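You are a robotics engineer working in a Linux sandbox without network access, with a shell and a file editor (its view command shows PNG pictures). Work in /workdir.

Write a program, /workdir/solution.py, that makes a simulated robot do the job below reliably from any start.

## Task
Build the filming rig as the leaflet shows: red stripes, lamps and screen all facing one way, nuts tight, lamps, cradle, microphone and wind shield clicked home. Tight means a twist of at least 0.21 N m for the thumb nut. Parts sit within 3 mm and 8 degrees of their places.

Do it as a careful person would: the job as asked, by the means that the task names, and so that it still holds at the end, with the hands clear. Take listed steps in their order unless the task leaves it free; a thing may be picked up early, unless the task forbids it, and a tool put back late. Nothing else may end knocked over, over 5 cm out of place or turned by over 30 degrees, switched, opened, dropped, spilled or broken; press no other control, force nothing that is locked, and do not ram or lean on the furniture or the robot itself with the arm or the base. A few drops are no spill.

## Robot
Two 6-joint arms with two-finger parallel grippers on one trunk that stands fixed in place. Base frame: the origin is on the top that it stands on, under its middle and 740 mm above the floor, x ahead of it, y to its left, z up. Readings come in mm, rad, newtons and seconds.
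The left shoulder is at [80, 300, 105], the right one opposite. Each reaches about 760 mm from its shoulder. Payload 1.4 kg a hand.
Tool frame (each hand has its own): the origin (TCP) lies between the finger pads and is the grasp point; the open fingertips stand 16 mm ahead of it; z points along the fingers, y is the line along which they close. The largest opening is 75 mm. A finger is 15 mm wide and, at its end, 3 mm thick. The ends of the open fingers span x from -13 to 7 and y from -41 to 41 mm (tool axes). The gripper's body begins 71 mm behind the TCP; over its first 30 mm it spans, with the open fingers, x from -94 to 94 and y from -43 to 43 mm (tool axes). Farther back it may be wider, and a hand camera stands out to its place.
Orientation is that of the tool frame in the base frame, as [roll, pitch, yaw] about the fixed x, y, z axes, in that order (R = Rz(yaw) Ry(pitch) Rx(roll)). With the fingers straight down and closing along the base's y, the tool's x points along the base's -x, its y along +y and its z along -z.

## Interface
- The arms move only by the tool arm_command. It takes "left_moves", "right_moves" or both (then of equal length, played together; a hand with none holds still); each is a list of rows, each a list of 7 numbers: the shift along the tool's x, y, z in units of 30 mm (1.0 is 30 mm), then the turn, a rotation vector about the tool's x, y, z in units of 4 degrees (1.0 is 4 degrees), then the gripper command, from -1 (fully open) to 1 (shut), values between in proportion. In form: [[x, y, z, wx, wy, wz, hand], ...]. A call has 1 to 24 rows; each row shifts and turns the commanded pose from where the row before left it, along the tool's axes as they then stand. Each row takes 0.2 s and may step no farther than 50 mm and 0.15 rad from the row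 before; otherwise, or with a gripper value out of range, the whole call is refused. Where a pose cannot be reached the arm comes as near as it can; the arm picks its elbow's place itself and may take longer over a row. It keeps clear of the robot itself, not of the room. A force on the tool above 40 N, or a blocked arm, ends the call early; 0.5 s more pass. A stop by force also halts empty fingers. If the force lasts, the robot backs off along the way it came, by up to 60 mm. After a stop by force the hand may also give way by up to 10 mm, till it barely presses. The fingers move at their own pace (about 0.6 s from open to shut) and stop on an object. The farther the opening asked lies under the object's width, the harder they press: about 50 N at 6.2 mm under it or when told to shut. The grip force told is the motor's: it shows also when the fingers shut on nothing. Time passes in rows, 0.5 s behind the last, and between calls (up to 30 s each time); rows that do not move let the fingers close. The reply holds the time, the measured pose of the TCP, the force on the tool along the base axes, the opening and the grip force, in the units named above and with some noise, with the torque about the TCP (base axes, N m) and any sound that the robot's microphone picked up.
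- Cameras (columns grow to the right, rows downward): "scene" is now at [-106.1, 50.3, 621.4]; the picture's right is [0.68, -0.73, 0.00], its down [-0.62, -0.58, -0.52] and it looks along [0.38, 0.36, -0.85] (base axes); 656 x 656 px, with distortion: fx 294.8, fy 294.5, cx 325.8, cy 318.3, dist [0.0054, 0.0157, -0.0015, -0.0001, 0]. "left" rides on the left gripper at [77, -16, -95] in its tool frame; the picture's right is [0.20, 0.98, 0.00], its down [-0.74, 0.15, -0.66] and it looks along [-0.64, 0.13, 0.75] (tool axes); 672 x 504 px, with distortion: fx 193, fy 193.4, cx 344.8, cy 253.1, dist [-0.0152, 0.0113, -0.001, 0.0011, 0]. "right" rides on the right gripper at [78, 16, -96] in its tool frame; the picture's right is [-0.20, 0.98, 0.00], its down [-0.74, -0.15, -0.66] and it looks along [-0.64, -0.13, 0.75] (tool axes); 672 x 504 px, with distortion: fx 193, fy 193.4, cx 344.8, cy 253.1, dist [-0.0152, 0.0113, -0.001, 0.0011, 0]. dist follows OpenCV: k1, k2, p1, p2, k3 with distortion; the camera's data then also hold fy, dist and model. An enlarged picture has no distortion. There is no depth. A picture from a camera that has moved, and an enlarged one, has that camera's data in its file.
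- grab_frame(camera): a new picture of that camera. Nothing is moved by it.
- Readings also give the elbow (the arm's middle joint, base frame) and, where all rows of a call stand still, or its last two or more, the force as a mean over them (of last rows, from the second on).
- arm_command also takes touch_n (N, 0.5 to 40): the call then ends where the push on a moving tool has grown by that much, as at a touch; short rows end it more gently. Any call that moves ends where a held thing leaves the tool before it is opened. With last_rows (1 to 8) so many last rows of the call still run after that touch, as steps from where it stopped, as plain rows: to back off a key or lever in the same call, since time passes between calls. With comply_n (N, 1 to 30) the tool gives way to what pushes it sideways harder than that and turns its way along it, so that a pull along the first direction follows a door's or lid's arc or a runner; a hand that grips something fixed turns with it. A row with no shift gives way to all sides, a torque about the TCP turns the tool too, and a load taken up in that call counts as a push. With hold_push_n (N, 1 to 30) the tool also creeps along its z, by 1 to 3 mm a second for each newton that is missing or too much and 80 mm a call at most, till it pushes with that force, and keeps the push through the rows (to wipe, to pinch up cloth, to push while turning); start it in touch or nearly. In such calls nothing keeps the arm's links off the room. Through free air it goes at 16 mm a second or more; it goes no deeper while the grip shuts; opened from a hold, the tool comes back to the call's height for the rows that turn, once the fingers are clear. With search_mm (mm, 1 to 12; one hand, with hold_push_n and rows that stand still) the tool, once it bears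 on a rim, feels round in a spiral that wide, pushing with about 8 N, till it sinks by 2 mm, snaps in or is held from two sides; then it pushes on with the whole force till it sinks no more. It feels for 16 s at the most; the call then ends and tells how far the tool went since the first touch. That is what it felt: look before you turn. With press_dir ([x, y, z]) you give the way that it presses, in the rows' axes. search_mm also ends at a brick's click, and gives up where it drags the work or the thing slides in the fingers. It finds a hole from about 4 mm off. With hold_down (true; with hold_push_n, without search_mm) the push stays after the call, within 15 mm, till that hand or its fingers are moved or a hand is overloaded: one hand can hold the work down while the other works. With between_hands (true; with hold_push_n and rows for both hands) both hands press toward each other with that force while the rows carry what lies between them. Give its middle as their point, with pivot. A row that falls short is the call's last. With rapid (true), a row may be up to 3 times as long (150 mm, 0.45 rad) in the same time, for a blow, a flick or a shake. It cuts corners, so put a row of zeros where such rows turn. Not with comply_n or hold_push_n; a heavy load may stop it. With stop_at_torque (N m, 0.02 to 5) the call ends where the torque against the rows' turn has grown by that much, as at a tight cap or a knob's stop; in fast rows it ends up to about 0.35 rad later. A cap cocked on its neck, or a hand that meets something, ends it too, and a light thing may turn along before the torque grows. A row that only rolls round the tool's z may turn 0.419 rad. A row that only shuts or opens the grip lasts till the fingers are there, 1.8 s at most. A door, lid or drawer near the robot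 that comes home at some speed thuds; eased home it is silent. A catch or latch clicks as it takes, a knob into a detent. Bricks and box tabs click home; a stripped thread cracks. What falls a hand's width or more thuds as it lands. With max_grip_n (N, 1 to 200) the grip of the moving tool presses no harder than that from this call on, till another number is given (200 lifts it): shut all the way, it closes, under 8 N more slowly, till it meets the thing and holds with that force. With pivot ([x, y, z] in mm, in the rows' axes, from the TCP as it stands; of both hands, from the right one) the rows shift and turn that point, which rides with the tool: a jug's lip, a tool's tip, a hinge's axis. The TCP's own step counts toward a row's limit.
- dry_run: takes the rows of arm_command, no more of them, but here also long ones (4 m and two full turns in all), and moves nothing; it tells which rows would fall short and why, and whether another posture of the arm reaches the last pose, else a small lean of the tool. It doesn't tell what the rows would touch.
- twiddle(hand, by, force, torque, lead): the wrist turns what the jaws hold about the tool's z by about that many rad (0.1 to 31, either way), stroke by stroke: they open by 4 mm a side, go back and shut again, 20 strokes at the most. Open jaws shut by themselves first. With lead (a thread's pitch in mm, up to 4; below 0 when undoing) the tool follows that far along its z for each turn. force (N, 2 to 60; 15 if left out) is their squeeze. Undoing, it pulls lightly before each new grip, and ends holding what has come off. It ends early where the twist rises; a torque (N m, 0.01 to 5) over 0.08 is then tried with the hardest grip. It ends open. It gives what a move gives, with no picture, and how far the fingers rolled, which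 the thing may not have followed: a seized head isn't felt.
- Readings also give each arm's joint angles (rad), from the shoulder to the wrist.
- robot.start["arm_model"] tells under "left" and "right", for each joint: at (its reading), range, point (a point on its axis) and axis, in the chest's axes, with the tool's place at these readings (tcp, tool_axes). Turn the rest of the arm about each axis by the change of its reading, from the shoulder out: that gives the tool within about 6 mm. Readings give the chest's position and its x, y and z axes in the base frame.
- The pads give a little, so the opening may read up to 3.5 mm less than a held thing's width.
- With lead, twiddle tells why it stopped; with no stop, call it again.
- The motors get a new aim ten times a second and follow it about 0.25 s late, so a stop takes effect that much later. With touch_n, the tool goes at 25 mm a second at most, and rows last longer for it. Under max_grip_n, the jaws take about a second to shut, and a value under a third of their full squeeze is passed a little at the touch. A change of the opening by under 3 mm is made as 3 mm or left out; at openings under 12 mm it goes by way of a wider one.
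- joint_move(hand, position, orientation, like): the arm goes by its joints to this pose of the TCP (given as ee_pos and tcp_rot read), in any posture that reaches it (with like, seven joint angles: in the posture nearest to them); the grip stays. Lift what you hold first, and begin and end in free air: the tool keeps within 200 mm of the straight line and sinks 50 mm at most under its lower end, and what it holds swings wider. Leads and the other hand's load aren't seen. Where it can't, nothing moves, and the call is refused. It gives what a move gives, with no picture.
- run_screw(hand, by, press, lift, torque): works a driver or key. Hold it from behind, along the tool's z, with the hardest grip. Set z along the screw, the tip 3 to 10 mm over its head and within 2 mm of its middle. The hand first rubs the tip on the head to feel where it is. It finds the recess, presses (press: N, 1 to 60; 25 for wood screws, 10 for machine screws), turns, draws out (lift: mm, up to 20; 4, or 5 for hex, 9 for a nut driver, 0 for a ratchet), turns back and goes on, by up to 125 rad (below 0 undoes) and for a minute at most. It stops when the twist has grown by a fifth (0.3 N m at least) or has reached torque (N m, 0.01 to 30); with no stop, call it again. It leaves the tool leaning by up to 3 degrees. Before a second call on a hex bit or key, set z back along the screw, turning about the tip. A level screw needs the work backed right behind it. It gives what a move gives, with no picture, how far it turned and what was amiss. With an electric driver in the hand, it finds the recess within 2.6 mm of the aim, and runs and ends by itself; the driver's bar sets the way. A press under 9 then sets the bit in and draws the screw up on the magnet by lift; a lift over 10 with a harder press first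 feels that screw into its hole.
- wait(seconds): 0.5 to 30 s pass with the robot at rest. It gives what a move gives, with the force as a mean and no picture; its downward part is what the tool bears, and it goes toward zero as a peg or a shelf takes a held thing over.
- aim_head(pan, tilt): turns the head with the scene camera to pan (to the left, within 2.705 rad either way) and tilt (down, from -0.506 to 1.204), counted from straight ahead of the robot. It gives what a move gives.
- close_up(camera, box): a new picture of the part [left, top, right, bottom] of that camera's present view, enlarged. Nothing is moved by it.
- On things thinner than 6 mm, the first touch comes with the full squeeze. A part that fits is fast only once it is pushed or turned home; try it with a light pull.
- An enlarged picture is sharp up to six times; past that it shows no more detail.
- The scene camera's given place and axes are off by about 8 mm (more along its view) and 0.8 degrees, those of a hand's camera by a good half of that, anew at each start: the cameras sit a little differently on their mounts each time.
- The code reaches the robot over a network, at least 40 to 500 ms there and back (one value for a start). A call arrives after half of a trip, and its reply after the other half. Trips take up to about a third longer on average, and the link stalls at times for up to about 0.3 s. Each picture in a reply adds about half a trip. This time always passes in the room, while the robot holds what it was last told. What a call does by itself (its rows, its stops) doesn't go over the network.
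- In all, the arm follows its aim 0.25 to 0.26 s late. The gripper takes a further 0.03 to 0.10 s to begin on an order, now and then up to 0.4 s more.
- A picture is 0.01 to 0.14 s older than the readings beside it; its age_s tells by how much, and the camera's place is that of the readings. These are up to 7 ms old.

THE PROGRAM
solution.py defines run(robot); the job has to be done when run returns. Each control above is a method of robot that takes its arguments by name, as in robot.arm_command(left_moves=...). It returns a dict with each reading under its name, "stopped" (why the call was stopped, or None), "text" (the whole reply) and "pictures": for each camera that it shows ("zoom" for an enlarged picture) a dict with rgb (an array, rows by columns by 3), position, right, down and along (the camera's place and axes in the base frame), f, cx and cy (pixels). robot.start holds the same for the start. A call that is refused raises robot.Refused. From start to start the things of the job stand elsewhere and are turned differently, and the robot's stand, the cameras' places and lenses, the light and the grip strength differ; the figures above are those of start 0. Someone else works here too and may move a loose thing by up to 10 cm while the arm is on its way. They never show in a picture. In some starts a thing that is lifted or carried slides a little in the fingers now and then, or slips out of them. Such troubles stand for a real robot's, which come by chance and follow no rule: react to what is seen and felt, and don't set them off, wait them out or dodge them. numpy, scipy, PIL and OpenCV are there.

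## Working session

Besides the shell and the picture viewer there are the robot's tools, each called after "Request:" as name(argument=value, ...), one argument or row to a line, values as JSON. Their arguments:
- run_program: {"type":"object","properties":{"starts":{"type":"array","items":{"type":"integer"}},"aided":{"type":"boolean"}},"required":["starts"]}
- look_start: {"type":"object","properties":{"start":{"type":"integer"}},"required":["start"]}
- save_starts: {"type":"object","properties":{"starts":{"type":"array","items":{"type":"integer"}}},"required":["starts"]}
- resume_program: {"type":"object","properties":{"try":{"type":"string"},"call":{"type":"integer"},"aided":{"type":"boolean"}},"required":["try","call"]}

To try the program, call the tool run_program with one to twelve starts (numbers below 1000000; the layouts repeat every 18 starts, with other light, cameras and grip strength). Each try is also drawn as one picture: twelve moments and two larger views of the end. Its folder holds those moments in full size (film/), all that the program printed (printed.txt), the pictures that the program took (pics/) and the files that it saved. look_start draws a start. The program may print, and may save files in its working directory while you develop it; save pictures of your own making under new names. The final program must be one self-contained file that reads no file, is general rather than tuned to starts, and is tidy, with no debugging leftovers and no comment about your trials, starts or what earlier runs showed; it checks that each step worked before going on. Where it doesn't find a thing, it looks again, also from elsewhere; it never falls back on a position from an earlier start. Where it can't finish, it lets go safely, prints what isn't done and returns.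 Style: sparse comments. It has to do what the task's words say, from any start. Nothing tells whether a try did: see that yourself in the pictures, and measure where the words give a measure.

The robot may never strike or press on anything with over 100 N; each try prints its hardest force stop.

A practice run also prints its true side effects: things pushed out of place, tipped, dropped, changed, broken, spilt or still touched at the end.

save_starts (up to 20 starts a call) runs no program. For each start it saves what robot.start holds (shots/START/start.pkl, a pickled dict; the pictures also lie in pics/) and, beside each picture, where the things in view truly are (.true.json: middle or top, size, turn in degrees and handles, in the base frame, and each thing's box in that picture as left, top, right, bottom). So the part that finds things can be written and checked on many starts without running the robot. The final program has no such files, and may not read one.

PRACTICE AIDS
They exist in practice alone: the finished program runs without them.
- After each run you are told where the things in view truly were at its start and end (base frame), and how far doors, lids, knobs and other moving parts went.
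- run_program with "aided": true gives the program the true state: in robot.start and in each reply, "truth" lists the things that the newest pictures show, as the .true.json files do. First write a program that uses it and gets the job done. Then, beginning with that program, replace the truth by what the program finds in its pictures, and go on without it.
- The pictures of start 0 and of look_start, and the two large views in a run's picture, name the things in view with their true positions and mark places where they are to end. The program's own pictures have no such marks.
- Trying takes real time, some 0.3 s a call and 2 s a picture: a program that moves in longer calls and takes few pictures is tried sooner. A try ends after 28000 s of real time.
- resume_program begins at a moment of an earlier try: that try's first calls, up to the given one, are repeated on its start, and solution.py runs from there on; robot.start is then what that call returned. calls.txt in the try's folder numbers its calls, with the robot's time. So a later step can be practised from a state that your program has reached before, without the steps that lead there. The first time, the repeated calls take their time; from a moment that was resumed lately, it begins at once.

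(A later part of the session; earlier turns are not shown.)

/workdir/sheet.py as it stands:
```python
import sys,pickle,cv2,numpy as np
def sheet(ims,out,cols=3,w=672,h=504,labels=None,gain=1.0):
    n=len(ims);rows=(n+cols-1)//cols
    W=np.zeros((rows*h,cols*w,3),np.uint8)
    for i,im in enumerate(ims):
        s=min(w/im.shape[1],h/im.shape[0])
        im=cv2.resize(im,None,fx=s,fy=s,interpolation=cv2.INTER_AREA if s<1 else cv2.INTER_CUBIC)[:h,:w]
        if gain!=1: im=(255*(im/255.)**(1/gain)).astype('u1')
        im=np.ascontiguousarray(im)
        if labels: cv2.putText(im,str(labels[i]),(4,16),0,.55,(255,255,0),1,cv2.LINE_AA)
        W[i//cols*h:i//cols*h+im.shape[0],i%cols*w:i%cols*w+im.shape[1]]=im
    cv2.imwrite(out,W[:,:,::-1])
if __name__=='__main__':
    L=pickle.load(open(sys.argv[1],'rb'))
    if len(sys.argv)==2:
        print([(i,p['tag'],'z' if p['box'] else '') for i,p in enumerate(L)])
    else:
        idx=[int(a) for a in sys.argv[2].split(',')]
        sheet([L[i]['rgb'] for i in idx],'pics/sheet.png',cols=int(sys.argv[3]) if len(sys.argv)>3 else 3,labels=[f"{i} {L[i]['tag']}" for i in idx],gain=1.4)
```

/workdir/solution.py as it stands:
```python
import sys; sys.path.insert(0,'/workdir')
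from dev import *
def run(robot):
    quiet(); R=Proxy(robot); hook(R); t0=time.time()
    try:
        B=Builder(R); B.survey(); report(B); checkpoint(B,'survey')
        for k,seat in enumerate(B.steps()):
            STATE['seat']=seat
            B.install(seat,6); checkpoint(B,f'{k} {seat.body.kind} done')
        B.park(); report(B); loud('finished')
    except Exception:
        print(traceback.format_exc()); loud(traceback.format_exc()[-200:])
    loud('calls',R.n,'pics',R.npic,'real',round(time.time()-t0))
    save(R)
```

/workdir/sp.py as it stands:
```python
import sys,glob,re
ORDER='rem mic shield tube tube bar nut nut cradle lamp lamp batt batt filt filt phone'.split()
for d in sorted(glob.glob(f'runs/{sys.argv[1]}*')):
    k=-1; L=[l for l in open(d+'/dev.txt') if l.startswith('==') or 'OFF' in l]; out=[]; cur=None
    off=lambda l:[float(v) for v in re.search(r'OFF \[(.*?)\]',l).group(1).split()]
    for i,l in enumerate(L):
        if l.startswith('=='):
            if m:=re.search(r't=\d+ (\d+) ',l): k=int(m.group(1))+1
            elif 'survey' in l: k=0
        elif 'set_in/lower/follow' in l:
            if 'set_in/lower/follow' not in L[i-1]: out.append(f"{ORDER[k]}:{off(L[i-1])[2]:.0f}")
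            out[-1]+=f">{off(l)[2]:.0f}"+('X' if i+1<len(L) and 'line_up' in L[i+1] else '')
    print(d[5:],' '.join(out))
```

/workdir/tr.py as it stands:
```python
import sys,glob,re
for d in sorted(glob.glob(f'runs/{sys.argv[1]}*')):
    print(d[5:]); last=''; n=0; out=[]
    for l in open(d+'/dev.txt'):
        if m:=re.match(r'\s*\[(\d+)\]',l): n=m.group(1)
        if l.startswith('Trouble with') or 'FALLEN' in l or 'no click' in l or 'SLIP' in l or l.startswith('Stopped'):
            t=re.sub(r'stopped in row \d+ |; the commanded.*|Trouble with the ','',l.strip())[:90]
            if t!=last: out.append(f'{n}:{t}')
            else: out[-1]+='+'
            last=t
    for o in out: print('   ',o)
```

Request:
run_program(
  starts=[36,37,39,40,41,42,44,47,49,52,38,48],
  aided=true,
)

```text
start 36: the program ran to its end; ended at 1672 s after 1010 calls; force stops 0; side effects: none; picture: runs/028_start36/film.png
truly, at the start (base frame, mm): rig base middle [240.0, 400.0, 61.0], turned 90.0 degrees; cross bar middle [395.0, 383.0, 7.0], turned 87.0 degrees; spacer tube middle [272.0, 727.0, 44.0], turned 98.0 degrees; battery pack middle [195.0, 55.0, 31.0], turned 82.0 degrees; warm filter middle [245.0, 48.0, 35.0], turned 82.0 degrees; spacer tube middle [263.0, 788.0, 44.0], turned 98.0 degrees; battery pack middle [209.0, 150.0, 31.0], turned 82.0 degrees; warm filter middle [258.0, 143.0, 35.0], turned 82.0 degrees; smartphone middle [158.0, 710.0, 40.0], turned 98.0 degrees; shutter remote middle [393.0, 79.0, 9.0], turned 61.0 degrees; thumb nut middle [447.0, 617.0, 8.0], turned 83.0 degrees; video lamp middle [132.0, 64.0, 44.0], turned 82.0 degrees; thumb nut middle [398.0, 697.0, 8.0], turned 105.0 degrees; video lamp middle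 [146.0, 159.0, 44.0], turned 82.0 degrees; phone cradle middle [213.0, 718.0, 45.0], turned 98.0 degrees; stick microphone middle [281.0, 665.0, 49.0], turned 98.0 degrees
truly, at the end (base frame, mm): rig base middle [240.0, 400.0, 61.0], turned 90.0 degrees; cross bar middle [200.0, 399.0, 99.0], turned 90.0 degrees; spacer tube middle [200.0, 326.0, 52.0], turned 75.0 degrees; battery pack middle [184.0, 534.0, 155.0], turned 90.0 degrees; warm filter middle [213.0, 534.0, 151.0], turned 91.0 degrees; battery pack middle [183.0, 264.0, 155.0], turned 90.0 degrees; warm filter middle [213.0, 264.0, 151.0], turned 90.0 degrees; smartphone middle [200.0, 399.0, 170.0], turned 90.0 degrees; shutter remote middle [270.0, 445.0, 21.0], turned 90.0 degrees; thumb nut middle [200.0, 325.0, 113.0], turned 44.0 degrees; video lamp middle [196.0, 264.0, 130.0], turned 90.0 degrees; thumb nut middle [200.0, 475.0, 113.0], turned 38.0 degrees; video lamp middle [197.0, 534.0, 130.0], turned 90.0 degrees; phone cradle middle [200.0, 399.0, 131.0], turned 90.0 degrees; wind shield middle [270.0, 350.0, 91.0], turned 105.0 degrees; lamp holder middle [192.0, 104.0, 10.0], turned 82.0 degrees
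finished
calls 1010 pics 188 real 2833

start 37: the program ran to its end; ended at 1684 s after 1113 calls; force stops 0; side effects: none; picture: runs/028_start37/film.png
truly, at the start (base frame, mm): rig base middle [240.0, 400.0, 61.0], turned 90.0 degrees; cross bar middle [393.0, 385.0, 7.0], turned 97.0 degrees; spacer tube middle [262.0, 719.0, 44.0], turned 65.0 degrees; battery pack middle [193.0, 36.0, 31.0], turned 83.0 degrees; warm filter middle [242.0, 30.0, 35.0], turned 83.0 degrees; spacer tube middle [288.0, 775.0, 44.0], turned 65.0 degrees; battery pack middle [205.0, 132.0, 31.0], turned 83.0 degrees; warm filter middle [255.0, 125.0, 35.0], turned 83.0 degrees; smartphone middle [158.0, 767.0, 40.0], turned 65.0 degrees; shutter remote middle [426.0, 133.0, 9.0], turned 88.0 degrees; thumb nut middle [304.0, 571.0, 8.0], turned 108.0 degrees; video lamp middle [129.0, 44.0, 44.0], turned 83.0 degrees; thumb nut middle [422.0, 617.0, 8.0], turned 104.0 degrees; video lamp middle [142.0, 140.0, 44.0], turned 83.0 degrees; phone cradle middle [208.0, 744.0, 45.0], turned 65.0 degrees; stick microphone middle [236.0, 662.0, 49.0], turned 65.0 degrees
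truly, at the end (base frame, mm): rig base middle [240.0, 400.0, 61.0], turned 90.0 degrees; cross bar middle [200.0, 399.0, 99.0], turned 90.0 degrees; spacer tube middle [200.0, 324.0, 52.0], turned 60.0 degrees; battery pack middle [184.0, 534.0, 155.0], turned 89.0 degrees; warm filter middle [213.0, 534.0, 151.0], turned 90.0 degrees; spacer tube middle [200.0, 475.0, 52.0], turned 60.0 degrees; battery pack middle [184.0, 265.0, 155.0], turned 90.0 degrees; warm filter middle [213.0, 264.0, 151.0], turned 90.0 degrees; smartphone middle [201.0, 400.0, 170.0], turned 90.0 degrees; shutter remote middle [271.0, 444.0, 21.0], turned 90.0 degrees; thumb nut middle [200.0, 325.0, 113.0], turned -18.0 degrees; video lamp middle [196.0, 264.0, 130.0], turned 90.0 degrees; thumb nut middle [200.0, 475.0, 113.0], turned 67.0 degrees; video lamp middle [197.0, 534.0, 130.0], turned 90.0 degrees; phone cradle middle [200.0, 399.0, 131.0], turned 90.0 degrees; wind shield middle [270.0, 350.0, 91.0], turned 138.0 degrees
finished
calls 1113 pics 216 real 3099

start 39: the program ran to its end; ended at 1490 s after 1032 calls; force stops 0; side effects: none; picture: runs/028_start39/film.png
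truly, at the start (base frame, mm): rig base middle [240.0, 400.0, 61.0], turned 90.0 degrees; cross bar middle [406.0, 391.0, 7.0], turned 74.0 degrees; spacer tube middle [248.0, 705.0, 44.0], turned 76.0 degrees; battery pack middle [203.0, 108.0, 31.0], turned 92.0 degrees; warm filter middle [253.0, 110.0, 35.0], turned 92.0 degrees; spacer tube middle [264.0, 765.0, 44.0], turned 76.0 degrees; battery pack middle [200.0, 204.0, 31.0], turned 92.0 degrees; warm filter middle [250.0, 206.0, 35.0], turned 92.0 degrees; smartphone middle [137.0, 734.0, 40.0], turned 76.0 degrees; shutter remote middle [345.0, 73.0, 9.0], turned 92.0 degrees; thumb nut middle [384.0, 620.0, 8.0], turned 124.0 degrees; video lamp middle [139.0, 107.0, 44.0], turned 92.0 degrees; thumb nut middle [341.0, 686.0, 8.0], turned 119.0 degrees; video lamp middle [136.0, 203.0, 44.0], turned 92.0 degrees; phone cradle middle [190.0, 720.0, 45.0], turned 76.0 degrees; stick microphone middle [233.0, 645.0, 49.0], turned 76.0 degrees
truly, at the end (base frame, mm): rig base middle [240.0, 400.0, 61.0], turned 90.0 degrees; cross bar middle [200.0, 400.0, 99.0], turned 90.0 degrees; spacer tube middle [200.0, 325.0, 52.0], turned 60.0 degrees; battery pack middle [184.0, 535.0, 155.0], turned 90.0 degrees; warm filter middle [212.0, 535.0, 151.0], turned 91.0 degrees; spacer tube middle [200.0, 475.0, 52.0], turned 60.0 degrees; battery pack middle [184.0, 265.0, 155.0], turned 91.0 degrees; warm filter middle [213.0, 266.0, 151.0], turned 91.0 degrees; smartphone middle [201.0, 400.0, 170.0], turned 90.0 degrees; shutter remote middle [270.0, 444.0, 21.0], turned 90.0 degrees; thumb nut middle [200.0, 475.0, 113.0], turned 72.0 degrees; video lamp middle [197.0, 265.0, 130.0], turned 91.0 degrees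; thumb nut middle [200.0, 325.0, 113.0], turned 71.0 degrees; video lamp middle [196.0, 535.0, 130.0], turned 90.0 degrees; phone cradle middle [200.0, 400.0, 131.0], turned 90.0 degrees; wind shield middle [270.0, 350.0, 91.0], turned 121.0 degrees
finished
calls 1032 pics 193 real 2722

start 40: the program ran to its end; ended at 1740 s after 1057 calls; force stops 0; side effects: none; picture: runs/028_start40/film.png
truly, at the start (base frame, mm): rig base middle [240.0, 350.0, 61.0], turned 90.0 degrees; cross bar middle [363.0, 356.0, 7.0], turned 93.0 degrees; spacer tube middle [238.0, 681.0, 44.0], turned 92.0 degrees; battery pack middle [205.0, -23.0, 31.0], turned 90.0 degrees; warm filter middle [255.0, -23.0, 35.0], turned 90.0 degrees; spacer tube middle [235.0, 743.0, 44.0], turned 92.0 degrees; battery pack middle [205.0, 73.0, 31.0], turned 90.0 degrees; warm filter middle [255.0, 73.0, 35.0], turned 90.0 degrees; smartphone middle [123.0, 677.0, 40.0], turned 92.0 degrees; shutter remote middle [437.0, 62.0, 9.0], turned 70.0 degrees; thumb nut middle [345.0, 557.0, 8.0], turned 108.0 degrees; video lamp middle [141.0, -22.0, 44.0], turned 90.0 degrees; thumb nut middle [363.0, 637.0, 8.0], turned 112.0 degrees; video lamp middle [141.0, 74.0, 44.0], turned 90.0 degrees; phone cradle middle [178.0, 679.0, 45.0], turned 92.0 degrees; stick microphone middle [240.0, 619.0, 49.0], turned 92.0 degrees
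truly, at the end (base frame, mm): rig base middle [240.0, 350.0, 61.0], turned 90.0 degrees; cross bar middle [200.0, 350.0, 99.0], turned 90.0 degrees; spacer tube middle [200.0, 275.0, 52.0], turned 60.0 degrees; battery pack middle [183.0, 485.0, 155.0], turned 91.0 degrees; warm filter middle [212.0, 485.0, 151.0], turned 91.0 degrees; battery pack middle [184.0, 215.0, 155.0], turned 91.0 degrees; warm filter middle [213.0, 216.0, 151.0], turned 91.0 degrees; smartphone middle [200.0, 349.0, 170.0], turned 90.0 degrees; shutter remote middle [270.0, 394.0, 21.0], turned 90.0 degrees; thumb nut middle [200.0, 275.0, 113.0], turned 39.0 degrees; video lamp middle [197.0, 215.0, 130.0], turned 91.0 degrees; thumb nut middle [200.0, 425.0, 113.0], turned 72.0 degrees; video lamp middle [196.0, 485.0, 130.0], turned 91.0 degrees; phone cradle middle [200.0, 350.0, 131.0], turned 90.0 degrees; stick microphone middle [270.0, 300.0, 55.0], turned 60.0 degrees; wind shield middle [270.0, 300.0, 91.0], turned 45.0 degrees
finished
calls 1057 pics 202 real 2935

start 41: the program ran to its end; ended at 1444 s after 978 calls; force stops 0; side effects: none; picture: runs/028_start41/film.png
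truly, at the start (base frame, mm): rig base middle [240.0, 400.0, 61.0], turned 90.0 degrees; cross bar middle [385.0, 423.0, 7.0], turned 82.0 degrees; spacer tube middle [236.0, 683.0, 44.0], turned 94.0 degrees; battery pack middle [245.0, 75.0, 31.0], turned 103.0 degrees; warm filter middle [294.0, 86.0, 35.0], turned 103.0 degrees; spacer tube middle [232.0, 745.0, 44.0], turned 94.0 degrees; battery pack middle [223.0, 169.0, 31.0], turned 103.0 degrees; warm filter middle [272.0, 180.0, 35.0], turned 103.0 degrees; smartphone middle [121.0, 676.0, 40.0], turned 94.0 degrees; shutter remote middle [385.0, 83.0, 9.0], turned 114.0 degrees; thumb nut middle [303.0, 653.0, 8.0], turned 94.0 degrees; video lamp middle [183.0, 61.0, 44.0], turned 103.0 degrees; thumb nut middle [374.0, 720.0, 8.0], turned 113.0 degrees; video lamp middle [161.0, 154.0, 44.0], turned 103.0 degrees; phone cradle middle [176.0, 679.0, 45.0], turned 94.0 degrees; stick microphone middle [240.0, 621.0, 49.0], turned 94.0 degrees
truly, at the end (base frame, mm): rig base middle [240.0, 400.0, 61.0], turned 90.0 degrees; cross bar middle [200.0, 399.0, 99.0], turned 90.0 degrees; spacer tube middle [200.0, 325.0, 52.0], turned 75.0 degrees; battery pack middle [184.0, 534.0, 155.0], turned 90.0 degrees; warm filter middle [213.0, 534.0, 151.0], turned 90.0 degrees; spacer tube middle [200.0, 475.0, 52.0], turned 75.0 degrees; battery pack middle [184.0, 264.0, 155.0], turned 90.0 degrees; warm filter middle [213.0, 264.0, 151.0], turned 90.0 degrees; smartphone middle [201.0, 399.0, 170.0], turned 90.0 degrees; shutter remote middle [270.0, 444.0, 21.0], turned 90.0 degrees; thumb nut middle [200.0, 325.0, 113.0], turned 44.0 degrees; video lamp middle [196.0, 264.0, 130.0], turned 90.0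 degrees; thumb nut middle [200.0, 475.0, 113.0], turned 71.0 degrees; video lamp middle [196.0, 534.0, 130.0], turned 90.0 degrees; phone cradle middle [200.0, 399.0, 131.0], turned 90.0 degrees; wind shield middle [270.0, 350.0, 91.0], turned 120.0 degrees
finished
calls 978 pics 184 real 2580

start 42: the program ran to its end; ended at 1590 s after 963 calls; force stops 0; side effects: none; picture: runs/028_start42/film.png
truly, at the start (base frame, mm): rig base middle [240.0, 400.0, 61.0], turned 90.0 degrees; cross bar middle [402.0, 387.0, 7.0], turned 80.0 degrees; spacer tube middle [277.0, 708.0, 44.0], turned 79.0 degrees; battery pack middle [240.0, 14.0, 31.0], turned 111.0 degrees; warm filter middle [287.0, 32.0, 35.0], turned 111.0 degrees; spacer tube middle [289.0, 769.0, 44.0], turned 79.0 degrees; battery pack middle [206.0, 103.0, 31.0], turned 111.0 degrees; warm filter middle [252.0, 121.0, 35.0], turned 111.0 degrees; smartphone middle [164.0, 731.0, 40.0], turned 79.0 degrees; shutter remote middle [450.0, 165.0, 9.0], turned 90.0 degrees; thumb nut middle [424.0, 593.0, 8.0], turned 121.0 degrees; video lamp middle [180.0, -9.0, 44.0], turned 111.0 degrees; thumb nut middle [368.0, 629.0, 8.0], turned 67.0 degrees; video lamp middle [146.0, 81.0, 44.0], turned 111.0 degrees; phone cradle middle [218.0, 720.0, 45.0], turned 79.0 degrees; stick microphone middle [265.0, 647.0, 49.0], turned 79.0 degrees
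truly, at the end (base frame, mm): rig base middle [240.0, 400.0, 61.0], turned 90.0 degrees; cross bar middle [200.0, 401.0, 99.0], turned 90.0 degrees; spacer tube middle [200.0, 325.0, 52.0], turned 60.0 degrees; battery pack middle [183.0, 535.0, 155.0], turned 90.0 degrees; warm filter middle [211.0, 535.0, 151.0], turned 90.0 degrees; spacer tube middle [200.0, 476.0, 52.0], turned 60.0 degrees; battery pack middle [184.0, 266.0, 155.0], turned 90.0 degrees; warm filter middle [213.0, 266.0, 151.0], turned 90.0 degrees; smartphone middle [200.0, 400.0, 170.0], turned 90.0 degrees; shutter remote middle [270.0, 446.0, 21.0], turned 90.0 degrees; thumb nut middle [200.0, 475.0, 113.0], turned 99.0 degrees; video lamp middle [196.0, 266.0, 130.0], turned 90.0 degrees; thumb nut middle [200.0, 325.0, 113.0], turned 13.0 degrees; video lamp middle [196.0, 536.0, 130.0], turned 90.0 degrees; phone cradle middle [200.0, 401.0, 131.0], turned 90.0 degrees; wind shield middle [270.0, 350.0, 91.0], turned 151.0 degrees
finished
calls 963 pics 184 real 2716

start 44: the program ran to its end; ended at 1710 s after 951 calls; force stops 0; side effects: none; picture: runs/028_start44/film.png
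truly, at the start (base frame, mm): rig base middle [240.0, 400.0, 61.0], turned 90.0 degrees; cross bar middle [425.0, 402.0, 7.0], turned 85.0 degrees; spacer tube middle [271.0, 707.0, 44.0], turned 77.0 degrees; battery pack middle [233.0, 59.0, 31.0], turned 119.0 degrees; warm filter middle [277.0, 83.0, 35.0], turned 119.0 degrees; spacer tube middle [285.0, 767.0, 44.0], turned 77.0 degrees; battery pack middle [186.0, 142.0, 31.0], turned 119.0 degrees; warm filter middle [230.0, 167.0, 35.0], turned 119.0 degrees; smartphone middle [159.0, 733.0, 40.0], turned 77.0 degrees; shutter remote middle [369.0, 94.0, 9.0], turned 122.0 degrees; thumb nut middle [272.0, 570.0, 8.0], turned 99.0 degrees; video lamp middle [177.0, 27.0, 44.0], turned 119.0 degrees; thumb nut middle [405.0, 716.0, 8.0], turned 60.0 degrees; video lamp middle [130.0, 111.0, 44.0], turned 119.0 degrees; phone cradle middle [212.0, 720.0, 45.0], turned 77.0 degrees; stick microphone middle [257.0, 646.0, 49.0], turned 77.0 degrees
truly, at the end (base frame, mm): rig base middle [240.0, 400.0, 61.0], turned 90.0 degrees; cross bar middle [200.0, 399.0, 99.0], turned 90.0 degrees; spacer tube middle [200.0, 324.0, 52.0], turned 60.0 degrees; battery pack middle [184.0, 534.0, 155.0], turned 90.0 degrees; warm filter middle [212.0, 534.0, 151.0], turned 90.0 degrees; spacer tube middle [200.0, 475.0, 52.0], turned 75.0 degrees; battery pack middle [183.0, 264.0, 155.0], turned 90.0 degrees; warm filter middle [212.0, 264.0, 151.0], turned 90.0 degrees; smartphone middle [200.0, 399.0, 170.0], turned 90.0 degrees; shutter remote middle [270.0, 444.0, 21.0], turned 90.0 degrees; thumb nut middle [200.0, 325.0, 113.0], turned 43.0 degrees; video lamp middle [196.0, 264.0, 130.0], turned 90.0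 degrees; thumb nut middle [200.0, 475.0, 113.0], turned 8.0 degrees; video lamp middle [196.0, 534.0, 130.0], turned 89.0 degrees; phone cradle middle [200.0, 399.0, 131.0], turned 90.0 degrees; wind shield middle [270.0, 350.0, 91.0], turned 121.0 degrees
finished
calls 951 pics 184 real 2932

start 47: the program ran to its end; ended at 1430 s after 957 calls; force stops 0; side effects: none; picture: runs/028_start47/film.png
truly, at the start (base frame, mm): rig base middle [240.0, 400.0, 61.0], turned 90.0 degrees; cross bar middle [396.0, 402.0, 7.0], turned 104.0 degrees; spacer tube middle [254.0, 692.0, 44.0], turned 82.0 degrees; battery pack middle [172.0, 58.0, 31.0], turned 62.0 degrees; warm filter middle [216.0, 34.0, 35.0], turned 62.0 degrees; spacer tube middle [263.0, 753.0, 44.0], turned 82.0 degrees; battery pack middle [218.0, 142.0, 31.0], turned 62.0 degrees; warm filter middle [261.0, 119.0, 35.0], turned 62.0 degrees; smartphone middle [141.0, 708.0, 40.0], turned 82.0 degrees; shutter remote middle [433.0, 179.0, 9.0], turned 90.0 degrees; thumb nut middle [446.0, 601.0, 8.0], turned 71.0 degrees; video lamp middle [116.0, 88.0, 44.0], turned 62.0 degrees; thumb nut middle [342.0, 639.0, 8.0], turned 54.0 degrees; video lamp middle [161.0, 173.0, 44.0], turned 62.0 degrees; phone cradle middle [195.0, 700.0, 45.0], turned 82.0 degrees; stick microphone middle [246.0, 630.0, 49.0], turned 82.0 degrees
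truly, at the end (base frame, mm): rig base middle [240.0, 400.0, 61.0], turned 90.0 degrees; cross bar middle [201.0, 400.0, 99.0], turned 90.0 degrees; spacer tube middle [200.0, 324.0, 52.0], turned 61.0 degrees; battery pack middle [185.0, 535.0, 155.0], turned 90.0 degrees; warm filter middle [213.0, 535.0, 151.0], turned 89.0 degrees; spacer tube middle [201.0, 475.0, 52.0], turned 60.0 degrees; battery pack middle [183.0, 265.0, 155.0], turned 90.0 degrees; warm filter middle [212.0, 265.0, 151.0], turned 90.0 degrees; smartphone middle [201.0, 400.0, 170.0], turned 90.0 degrees; shutter remote middle [270.0, 444.0, 21.0], turned 90.0 degrees; thumb nut middle [200.0, 475.0, 113.0], turned 70.0 degrees; video lamp middle [196.0, 265.0, 130.0], turned 90.0 degrees; thumb nut middle [200.0, 325.0, 113.0], turned 13.0 degrees; video lamp middle [197.0, 535.0, 130.0], turned 90.0 degrees; phone cradle middle [201.0, 400.0, 131.0], turned 90.0 degrees; wind shield middle [270.0, 350.0, 91.0], turned 120.0 degrees
finished
calls 957 pics 184 real 2662

start 49: the program ran to its end; ended at 1636 s after 1011 calls; force stops 0; side effects: none; picture: runs/028_start49/film.png
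truly, at the start (base frame, mm): rig base middle [240.0, 350.0, 61.0], turned 90.0 degrees; cross bar middle [379.0, 334.0, 7.0], turned 85.0 degrees; spacer tube middle [255.0, 648.0, 44.0], turned 82.0 degrees; battery pack middle [200.0, -14.0, 31.0], turned 91.0 degrees; warm filter middle [250.0, -13.0, 35.0], turned 91.0 degrees; spacer tube middle [264.0, 709.0, 44.0], turned 82.0 degrees; battery pack middle [198.0, 82.0, 31.0], turned 91.0 degrees; warm filter middle [247.0, 83.0, 35.0], turned 91.0 degrees; smartphone middle [142.0, 664.0, 40.0], turned 82.0 degrees; shutter remote middle [411.0, 26.0, 9.0], turned 73.0 degrees; thumb nut middle [355.0, 567.0, 8.0], turned 105.0 degrees; video lamp middle [136.0, -15.0, 44.0], turned 91.0 degrees; thumb nut middle [394.0, 670.0, 8.0], turned 80.0 degrees; video lamp middle [134.0, 81.0, 44.0], turned 91.0 degrees; phone cradle middle [196.0, 656.0, 45.0], turned 82.0 degrees; stick microphone middle [247.0, 587.0, 49.0], turned 82.0 degrees
truly, at the end (base frame, mm): rig base middle [240.0, 350.0, 61.0], turned 90.0 degrees; cross bar middle [200.0, 349.0, 99.0], turned 90.0 degrees; spacer tube middle [199.0, 275.0, 52.0], turned 45.0 degrees; battery pack middle [184.0, 485.0, 155.0], turned 90.0 degrees; warm filter middle [213.0, 484.0, 151.0], turned 90.0 degrees; battery pack middle [184.0, 214.0, 155.0], turned 90.0 degrees; warm filter middle [213.0, 215.0, 151.0], turned 90.0 degrees; smartphone middle [201.0, 349.0, 170.0], turned 90.0 degrees; shutter remote middle [271.0, 394.0, 21.0], turned 90.0 degrees; thumb nut middle [200.0, 275.0, 113.0], turned 41.0 degrees; video lamp middle [196.0, 214.0, 130.0], turned 90.0 degrees; thumb nut middle [200.0, 425.0, 113.0], turned 40.0 degrees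; video lamp middle [197.0, 484.0, 130.0], turned 90.0 degrees; phone cradle middle [200.0, 349.0, 131.0], turned 90.0 degrees; stick microphone middle [270.0, 300.0, 55.0], turned 0.0 degrees; wind shield middle [270.0, 300.0, 91.0], turned 150.0 degrees
finished
calls 1011 pics 193 real 2832

start 52: the program ran to its end; ended at 1341 s after 959 calls; force stops 0; side effects: none; picture: runs/028_start52/film.png
truly, at the start (base frame, mm): rig base middle [240.0, 400.0, 61.0], turned 90.0 degrees; cross bar middle [414.0, 421.0, 7.0], turned 93.0 degrees; spacer tube middle [244.0, 656.0, 44.0], turned 96.0 degrees; battery pack middle [238.0, 49.0, 31.0], turned 105.0 degrees; warm filter middle [286.0, 62.0, 35.0], turned 105.0 degrees; spacer tube middle [238.0, 717.0, 44.0], turned 96.0 degrees; battery pack middle [213.0, 142.0, 31.0], turned 105.0 degrees; warm filter middle [261.0, 155.0, 35.0], turned 105.0 degrees; smartphone middle [130.0, 644.0, 40.0], turned 96.0 degrees; shutter remote middle [379.0, 67.0, 9.0], turned 79.0 degrees; thumb nut middle [350.0, 598.0, 8.0], turned 58.0 degrees; video lamp middle [176.0, 33.0, 44.0], turned 105.0 degrees; thumb nut middle [432.0, 624.0, 8.0], turned 114.0 degrees; video lamp middle [151.0, 125.0, 44.0], turned 105.0 degrees; phone cradle middle [185.0, 650.0, 45.0], turned 96.0 degrees; stick microphone middle [250.0, 594.0, 49.0], turned 96.0 degrees
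truly, at the end (base frame, mm): rig base middle [240.0, 400.0, 61.0], turned 90.0 degrees; cross bar middle [201.0, 400.0, 99.0], turned 90.0 degrees; spacer tube middle [200.0, 325.0, 52.0], turned 75.0 degrees; battery pack middle [183.0, 535.0, 155.0], turned 90.0 degrees; warm filter middle [212.0, 535.0, 151.0], turned 90.0 degrees; spacer tube middle [200.0, 475.0, 52.0], turned 75.0 degrees; battery pack middle [184.0, 265.0, 155.0], turned 90.0 degrees; warm filter middle [214.0, 265.0, 151.0], turned 91.0 degrees; smartphone middle [201.0, 399.0, 170.0], turned 90.0 degrees; shutter remote middle [270.0, 445.0, 21.0], turned 90.0 degrees; thumb nut middle [200.0, 325.0, 113.0], turned 10.0 degrees; video lamp middle [197.0, 265.0, 130.0], turned 91.0 degrees; thumb nut middle [200.0, 475.0, 113.0], turned 105.0 degrees; video lamp middle [196.0, 535.0, 130.0], turned 90.0 degrees; phone cradle middle [201.0, 400.0, 131.0], turned 90.0 degrees; wind shield middle [270.0, 350.0, 91.0], turned 151.0 degrees
finished
calls 959 pics 184 real 2562

start 38: the program ran to its end; ended at 1651 s after 1077 calls; force stops 0; side effects: none; picture: runs/028_start38/film.png
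truly, at the start (base frame, mm): rig base middle [240.0, 300.0, 61.0], turned 90.0 degrees; cross bar middle [406.0, 304.0, 7.0], turned 95.0 degrees; spacer tube middle [263.0, 601.0, 44.0], turned 98.0 degrees; battery pack middle [195.0, -82.0, 31.0], turned 93.0 degrees; warm filter middle [245.0, -79.0, 35.0], turned 93.0 degrees; spacer tube middle [255.0, 662.0, 44.0], turned 98.0 degrees; battery pack middle [190.0, 14.0, 31.0], turned 93.0 degrees; warm filter middle [240.0, 17.0, 35.0], turned 93.0 degrees; smartphone middle [149.0, 585.0, 40.0], turned 98.0 degrees; shutter remote middle [408.0, 3.0, 9.0], turned 126.0 degrees; thumb nut middle [412.0, 511.0, 8.0], turned 68.0 degrees; video lamp middle [132.0, -85.0, 44.0], turned 93.0 degrees; thumb nut middle [393.0, 589.0, 8.0], turned 110.0 degrees; video lamp middle [126.0, 11.0, 44.0], turned 93.0 degrees; phone cradle middle [204.0, 593.0, 45.0], turned 98.0 degrees; stick microphone middle [272.0, 539.0, 49.0], turned 98.0 degrees
truly, at the end (base frame, mm): rig base middle [240.0, 300.0, 61.0], turned 90.0 degrees; cross bar middle [200.0, 301.0, 99.0], turned 90.0 degrees; spacer tube middle [200.0, 225.0, 52.0], turned 45.0 degrees; battery pack middle [184.0, 436.0, 155.0], turned 90.0 degrees; warm filter middle [213.0, 435.0, 151.0], turned 90.0 degrees; spacer tube middle [200.0, 375.0, 52.0], turned 105.0 degrees; battery pack middle [183.0, 166.0, 155.0], turned 90.0 degrees; warm filter middle [212.0, 166.0, 151.0], turned 90.0 degrees; smartphone middle [200.0, 300.0, 170.0], turned 90.0 degrees; shutter remote middle [271.0, 345.0, 21.0], turned 90.0 degrees; thumb nut middle [200.0, 375.0, 113.0], turned 39.0 degrees; video lamp middle [196.0, 166.0, 130.0], turned 90.0 degrees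; thumb nut middle [200.0, 225.0, 113.0], turned 9.0 degrees; video lamp middle [197.0, 436.0, 130.0], turned 90.0 degrees; phone cradle middle [200.0, 301.0, 131.0], turned 90.0 degrees; stick microphone middle [270.0, 250.0, 55.0], turned 63.0 degrees
finished
calls 1077 pics 199 real 2890

start 48: the program ran to its end; ended at 2006 s after 1041 calls; force stops 0; side effects: none; picture: runs/028_start48/film.png
truly, at the start (base frame, mm): rig base middle [240.0, 300.0, 61.0], turned 90.0 degrees; cross bar middle [406.0, 294.0, 7.0], turned 94.0 degrees; spacer tube middle [285.0, 589.0, 44.0], turned 98.0 degrees; battery pack middle [177.0, -83.0, 31.0], turned 78.0 degrees; warm filter middle [226.0, -93.0, 35.0], turned 78.0 degrees; spacer tube middle [277.0, 651.0, 44.0], turned 98.0 degrees; battery pack middle [197.0, 11.0, 31.0], turned 78.0 degrees; warm filter middle [246.0, 1.0, 35.0], turned 78.0 degrees; smartphone middle [172.0, 573.0, 40.0], turned 98.0 degrees; shutter remote middle [364.0, -41.0, 9.0], turned 124.0 degrees; thumb nut middle [393.0, 507.0, 8.0], turned 71.0 degrees; video lamp middle [115.0, -70.0, 44.0], turned 78.0 degrees; thumb nut middle [457.0, 577.0, 8.0], turned 96.0 degrees; video lamp middle [134.0, 24.0, 44.0], turned 78.0 degrees; phone cradle middle [226.0, 581.0, 45.0], turned 98.0 degrees; stick microphone middle [294.0, 528.0, 49.0], turned 98.0 degrees
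truly, at the end (base frame, mm): rig base middle [240.0, 300.0, 61.0], turned 90.0 degrees; cross bar middle [200.0, 301.0, 99.0], turned 90.0 degrees; spacer tube middle [200.0, 225.0, 52.0], turned 45.0 degrees; battery pack middle [184.0, 436.0, 155.0], turned 89.0 degrees; warm filter middle [213.0, 435.0, 151.0], turned 89.0 degrees; spacer tube middle [200.0, 376.0, 52.0], turned 90.0 degrees; battery pack middle [183.0, 166.0, 155.0], turned 90.0 degrees; warm filter middle [212.0, 165.0, 151.0], turned 91.0 degrees; smartphone middle [201.0, 300.0, 170.0], turned 89.0 degrees; shutter remote middle [271.0, 344.0, 21.0], turned 90.0 degrees; thumb nut middle [200.0, 375.0, 113.0], turned 41.0 degrees; video lamp middle [196.0, 166.0, 130.0], turned 90.0 degrees; thumb nut middle [200.0, 225.0, 113.0], turned 8.0 degrees; video lamp middle [197.0, 436.0, 130.0], turned 89.0 degrees; phone cradle middle [200.0, 301.0, 131.0], turned 89.0 degrees; stick microphone middle [270.0, 250.0, 55.0], turned 60.0 degrees
finished
calls 1041 pics 196 real 3170
```

```bash
cd /workdir; cp core.py solution.py; python tr.py 028 2>&1 | head -80; for d in runs/028_start*; do echo -n "$d snaps: "; grep -c "SOUND.*snap" $d/dev.txt; grep "SOUND" $d/dev.txt | sed 's/.*SOUND//' | sort | uniq -c | tr '\n' ';'; echo; grep -h "no click" $d/dev.txt; done
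```

```text
028_start36
028_start37
    312:nut: it has slipped out.
    1037:phone: it is not between the fingers.
028_start38
028_start39
028_start40
    285:bar: it has slipped out.
    983:phone: it is not between the fingers.++
028_start41
028_start42
028_start44
028_start47
028_start48
028_start49
    327:nut: it has slipped out.
028_start52
runs/028_start36 snaps: 5
      5  heard snap;
runs/028_start37 snaps: 5
      5  heard snap;
runs/028_start38 snaps: 5
      5  heard snap;
runs/028_start39 snaps: 5
      5  heard snap;
runs/028_start40 snaps: 5
      5  heard snap;
runs/028_start41 snaps: 5
      5  heard snap;
runs/028_start42 snaps: 5
      5  heard snap;
runs/028_start44 snaps: 5
      5  heard snap;
runs/028_start47 snaps: 5
      5  heard snap;
runs/028_start48 snaps: 5
      5  heard snap;
runs/028_start49 snaps: 5
      5  heard snap;
runs/028_start52 snaps: 5
      5  heard snap;
```

```bash
cd /workdir; python sp.py 028 2>&1 | head -60; python knock.py 028 2>&1 | head -40
```

```text
028_start36 tube:94>88 tube:94>88 tube:15>10 tube:3>0 bar:13>13>7 nut:17>17>17>17X lamp:12>12>12>12X filt:46>41
028_start37 tube:94>88 phone:14>15>15>15X phone:34>34>21
028_start38 tube:95>94>89 lamp:12>12>12>12X batt:27>27>27>27X
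028_start39 tube:94>94>88 tube:21>15 tube:9>4 bar:14>8 lamp:12>6 batt:27>24 phone:18>18>17>11 phone:5>4
028_start40 bar:14>9
028_start41 
028_start42 bar:14>7
028_start44 bar:14>14>8
028_start47 tube:95>88 tube:19>13
028_start48 bar:14>8 batt:28>21
028_start49 tube:95>89 nut:17>17>17>9 cradle:12>12>6
028_start52 bar:14>7
028_start36

028_start37

028_start38

028_start39

028_start40

028_start41

028_start42

028_start44

028_start47

028_start48

028_start49

028_start52
```

```bash
cd /workdir; awk '/14 filter done/{f=1} f' runs/028_start37/dev.txt | cut -c1-170 | head -48; echo; awk '/14 filter done/{f=1} f' runs/028_start40/dev.txt | cut -c1-170 | head -48
```

```text
== [1026] t=1551 14 filter done
  [1029] t1564 pick/approach/travel at [157. 777. 104.] F [ 1. -1.  0.] gap 24.8 0.1
   [1031] fit phone tray+1 0.89 moved [-1.   0.5 -0.3] 0.1deg 0.1s
  [1032] t1566 pick/move/follow at [156. 782.  97.] F [0. 0. 0.] gap 24.8 0.1
   [1034] fit phone tray+1 0.83 moved [-0.1  0.3  0.2] 0.1deg 0.2s
   [1034] agreement phone 0.75
   [1034] agreement phone 0.75
  [1035] t1569 seize/move/follow at [155. 781.  61.] F [0. 2. 0.] gap 24.8 0.0
   [1037] fit phone tray+1 0.72 moved [ 0.6  0.4 -0.2] 0.1deg 0.2s
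   [1037] agreement phone 0.56
   [1037] fit phone+0 0.50 moved [-0. -0. -0.] 0.0deg 0.2s
   [1037] agreement phone 0.57
Trouble with the phone: it is not between the fingers.
  [1038] t1573 rise/move/follow at [155. 782. 102.] F [-0. -2. -0.] gap 24.8 0.0
  [1040] t1576 pick/approach/travel at [156. 782. 106.] F [-1. -1. -1.] gap 24.8 0.1
   [1042] fit phone tray+1 0.89 moved [ 0.8 -0.7 -0.1] 0.2deg 0.1s
  [1043] t1578 pick/move/follow at [155. 780.  93.] F [1. 2. 1.] gap 24.8 0.0
   [1045] fit phone tray+1 0.82 moved [0.6 0.2 0.6] 0.2deg 0.2s
   [1045] agreement phone 0.71
   [1045] fit phone+0 0.61 moved [-0.  0.  0.] 0.0deg 0.1s
   [1045] agreement phone 0.71
  [1046] t1582 seize/move/follow at [157. 781.  68.] F [-0.  2.  0.] gap 24.8 0.0
   [1048] fit phone tray+1 0.76 moved [ 0.3 -0.1 -0.5] 0.2deg 0.2s
   [1048] agreement phone 0.63
   [1048] fit phone+0 0.56 moved [ 0.  0. -0.] 0.0deg 0.2s
   [1048] agreement phone 0.62
  [1049] t1584 settle/move/follow at [156. 780.  60.] F [ 0.  1. -0.] gap 24.8 0.1
  [1051] t1587 pick/seize/grip at [156. 781.  60.] F [ 0. -0.  0.] gap 8.2 59.5
  [1052] t1589 rise/move/follow at [155. 779.  90.] F [ 1.  2. -1.] gap 8.2 59.6
   [1054] fit phone+0 0.70 moved [-0.1 -3.   1.8] 2.4deg 0.2s
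  [1057] t1598 set_in/approach/travel at [218. 451. 375.] F [-0.  1. -1.] gap 8.2 60.0
  [1058] t1601 set_in/approach/travel at [183. 418. 241.] F [-0. -0.  0.] gap 8.2 60.4 OFF [-1.   1.1 52.2] [ 0.1 -4.2 -0.2]
   [1060] fit base+15 0.70 moved [-0.8  0.3 -0.4] 0.2deg 0.6s
   [1060] fit phone+0 0.71 moved [ 0.5 -0.3  0.2] 0.3deg 0.2s
  [1061] t1604 line_up/move/follow at [183. 416. 230.] F [ 0.  0. -2.] gap 8.2 59.7 OFF [-1.3 -1.1 41.7] [-0.1 -3.1 -0.3]
   [1063] fit base+15 0.72 moved [0.4 0.4 0.2] 0.1deg 0.7s
   [1063] fit phone+0 0.72 moved [ 0.4 -0.   0.3] 0.3deg 0.3s
   [1064] fit base+15 0.48 moved [26.8 -4.1 -7.6] 1.5deg 1.0s
   [1064] fit phone+0 0.49 moved [-0. -0.  0.] 0.0deg 1.1s
  [1065] t1609 line_up/move/follow at [186. 417. 226.] F [-1.  1. -1.] gap 8.2 60.5 OFF [ 1.1 -0.2 37.8] [ 0.1 -2.3 -0.1]
   [1067] fit base+15 0.74 moved [-0.4  0.1  0. ] 0.0deg 0.6s
   [1067] fit phone+0 0.78 moved [ 0.1 -1.2  0.4] 1.1deg 0.1s
   [1068] fit base+15 0.49 moved [ 0. -0.  0.] 0.0deg 0.2s
   [1068] fit phone+0 0.47 moved [-0. -0.  0.] 0.0deg 1.0s
  [1069] t1613 line_up/move/follow at [187. 417. 225.] F [ 0. -0. -2.] gap 8.2 59.8 OFF [ 1.9  0.2 36.7] [ 0.1 -1.2  0.2]
  [1071] t1616 line_up/move/follow at [187. 418. 224.] F [ 1. -0. -1.] gap 8.2 60.4 OFF [ 1.6  0.5 35.6] [-0.  -1.2  0.2]
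  [1073] t1618 line_up/move/follow at [187. 418. 224.] F [ 0. -1. -1.] gap 8.2 60.0 OFF [ 1.4  0.6 35.7] [-0.  -1.2  0.2]
  [1075] t1619 line_up/move/follow at [187. 418. 224.] F [ 1.  0. -2.] gap 8.2 60.3 OFF [ 1.2  0.3 35.6] [-0.1 -1.1  0.2]

== [971] t=1612 14 filter done
  [974] t1624 pick/approach/travel at [129. 703. 156.] F [1. 2. 1.] gap 23.8 0.0
  [975] t1626 pick/approach/travel at [129. 735. 107.] F [ 0. -0.  1.] gap 23.8 0.0
   [977] fit phone tray+1 0.83 moved [-0.8 -0.1 -0.1] 0.1deg 0.2s
  [978] t1628 pick/move/follow at [130. 735.  96.] F [0. 1. 0.] gap 23.8 0.0
   [980] fit phone tray+1 0.65 moved [ 0.2 -0.1 -0. ] 0.1deg 0.1s
   [980] agreement phone 0.78
   [980] agreement phone 0.78
  [981] t1632 seize/move/follow at [127. 737.  51.] F [ 0. -1.  1.] gap 23.8 0.2
   [983] fit phone tray+1 0.62 moved [-0.7 -0.3  0.5] 0.2deg 0.1s
   [983] agreement phone 0.44
   [983] fit phone+0 0.40 moved [0. 0. 0.] 0.0deg 0.1s
   [983] agreement phone 0.44
Trouble with the phone: it is not between the fingers.
  [984] t1636 rise/move/follow at [127. 737.  82.] F [-1. -1. -0.] gap 23.8 0.1
  [986] t1639 pick/approach/travel at [129. 736.  99.] F [-0.  3. -0.] gap 23.8 0.0
   [988] fit phone tray+1 0.82 moved [ 0.7 -0.2 -0.1] 0.1deg 0.2s
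  [989] t1642 pick/move/follow at [129. 736.  96.] F [0. 2. 1.] gap 23.8 0.0
   [991] fit phone tray+1 0.77 moved [0.6 0.2 0.1] 0.1deg 0.2s
   [991] agreement phone 0.72
   [991] fit phone+0 0.59 moved [ 0. -0.  0.] 0.0deg 0.1s
   [991] agreement phone 0.72
  [992] t1646 seize/move/follow at [130. 736.  54.] F [-0.  4.  0.] gap 23.8 0.1
   [994] fit phone tray+1 0.62 moved [ 0.3 -0.7  0.3] 0.2deg 0.1s
   [994] agreement phone 0.43
   [994] fit phone+0 0.40 moved [-0.  0.  0.] 0.0deg 0.1s
   [994] agreement phone 0.43
Trouble with the phone: it is not between the fingers.
  [995] t1650 rise/move/follow at [130. 735.  89.] F [-0. -2. -2.] gap 23.8 0.1
  [997] t1653 pick/approach/travel at [130. 735. 102.] F [-1.  0. -1.] gap 23.8 0.1
   [999] fit phone tray+1 0.78 moved [-0.3  0.3 -0.3] 0.1deg 0.2s
  [1000] t1656 pick/move/follow at [130. 736. 100.] F [-1. -0.  0.] gap 23.8 0.1
   [1002] fit phone tray+1 0.63 moved [-0.6 -0.2 -0.3] 0.1deg 0.2s
   [1002] agreement phone 0.74
   [1002] agreement phone 0.74
  [1003] t1660 seize/move/follow at [130. 735.  53.] F [-1. -0.  2.] gap 23.8 0.0
   [1005] fit phone tray+1 0.62 moved [-0.6 -0.2  0.7] 0.1deg 0.1s
   [1005] agreement phone 0.42
   [1005] fit phone+0 0.39 moved [-0.  0.  0.] 0.0deg 0.1s
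   [1005] agreement phone 0.42
Trouble with the phone: it is not between the fingers.
  [1006] t1664 rise/move/follow at [130. 735.  84.] F [ 1.  0. -1.] gap 23.8 0.0
  [1008] t1667 pick/approach/travel at [130. 736.  99.] F [1. 4. 0.] gap 23.8 0.0
   [1010] fit phone tray+1 0.79 moved [-0.1  0.5 -0.3] 0.2deg 0.2s
  [1011] t1670 pick/move/follow at [130. 736.  96.] F [0. 1. 1.] gap 23.8 0.0
   [1013] fit phone tray+1 0.65 moved [-0.5  0.2  0.1] 0.1deg 0.2s
   [1013] agreement phone 0.78
   [1013] agreement phone 0.78
```

```bash
cd /workdir; cat ov.py; ls runs/028_start40 | grep ov | tail -20 | tr '\n' ' '; python - <<'E'
import cv2,numpy as np
f=['runs/028_start40/ov0980.jpg','runs/028_start40/ov0983.jpg','runs/028_start37/ov1034.jpg','runs/028_start37/ov1037.jpg']
ims=[cv2.resize(cv2.imread(x),(800,600)) for x in f]
cv2.imwrite('pics/sheet.png',np.vstack([np.hstack(ims[:2]),np.hstack(ims[2:])]))
E
grep -h "agreement phone" runs/028_start*/dev.txt | awk '{printf "%s ",$4}'
```

```text
import sys,glob,cv2
from sheet import sheet
d=sys.argv[1] if sys.argv[1].startswith('/') else glob.glob(f'runs/{sys.argv[1]}*')[0]
fs=sorted(glob.glob(d+'/ov*.jpg'))
if len(sys.argv)<3: print([int(f[-8:-4]) for f in fs]); sys.exit()
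sel=[]
for a in sys.argv[2].split(','):
    lo,hi=(a.split('-')*2)[:2]; sel+=[f for f in fs if int(lo)<=int(f[-8:-4])<=int(hi)]
sel=sel[:12];c=int(sys.argv[3]) if len(sys.argv)>3 else min(3,len(sel))
sheet([cv2.imread(f)[:,:,::-1] for f in sel],'pics/sheet.png',cols=c,labels=[f[-8:-4] for f in sel])
ov0977.jpg ov0980.jpg ov0983.jpg ov0988.jpg ov0991.jpg ov0994.jpg ov0999.jpg ov1002.jpg ov1005.jpg ov1010.jpg ov1013.jpg ov1016.jpg ov1026.jpg ov1031.jpg ov1034.jpg ov1035.jpg ov1038.jpg ov1039.jpg ov1053.jpg ov1054.jpg 0.80 0.80 0.55 0.66 0.90 0.90 0.75 0.75 0.56 0.57 0.71 0.71 0.63 0.62 0.86 0.86 0.75 0.75 0.74 0.74 0.91 0.91 0.96 0.96 0.74 0.74 0.78 0.78 0.79 0.79 0.45 0.61 0.89 0.89 0.78 0.78 0.44 0.44 0.72 0.72 0.43 0.43 0.74 0.74 0.42 0.42 0.78 0.78 0.44 0.64 0.83 0.83 0.67 0.68 0.56 0.64 0.85 0.85 0.72 0.72 0.59 0.67 0.73 0.73 0.77 0.77 0.70 0.79 0.90 0.90 0.70 0.70 0.63 0.64 0.85 0.85 0.50 0.73 0.71 0.71 0.82 0.82 0.91 0.91 0.84 0.84 0.68 0.68 0.85 0.85 0.60 0.65 0.97 0.97 0.83 0.83 0.58 0.63 0.91 0.91 
```

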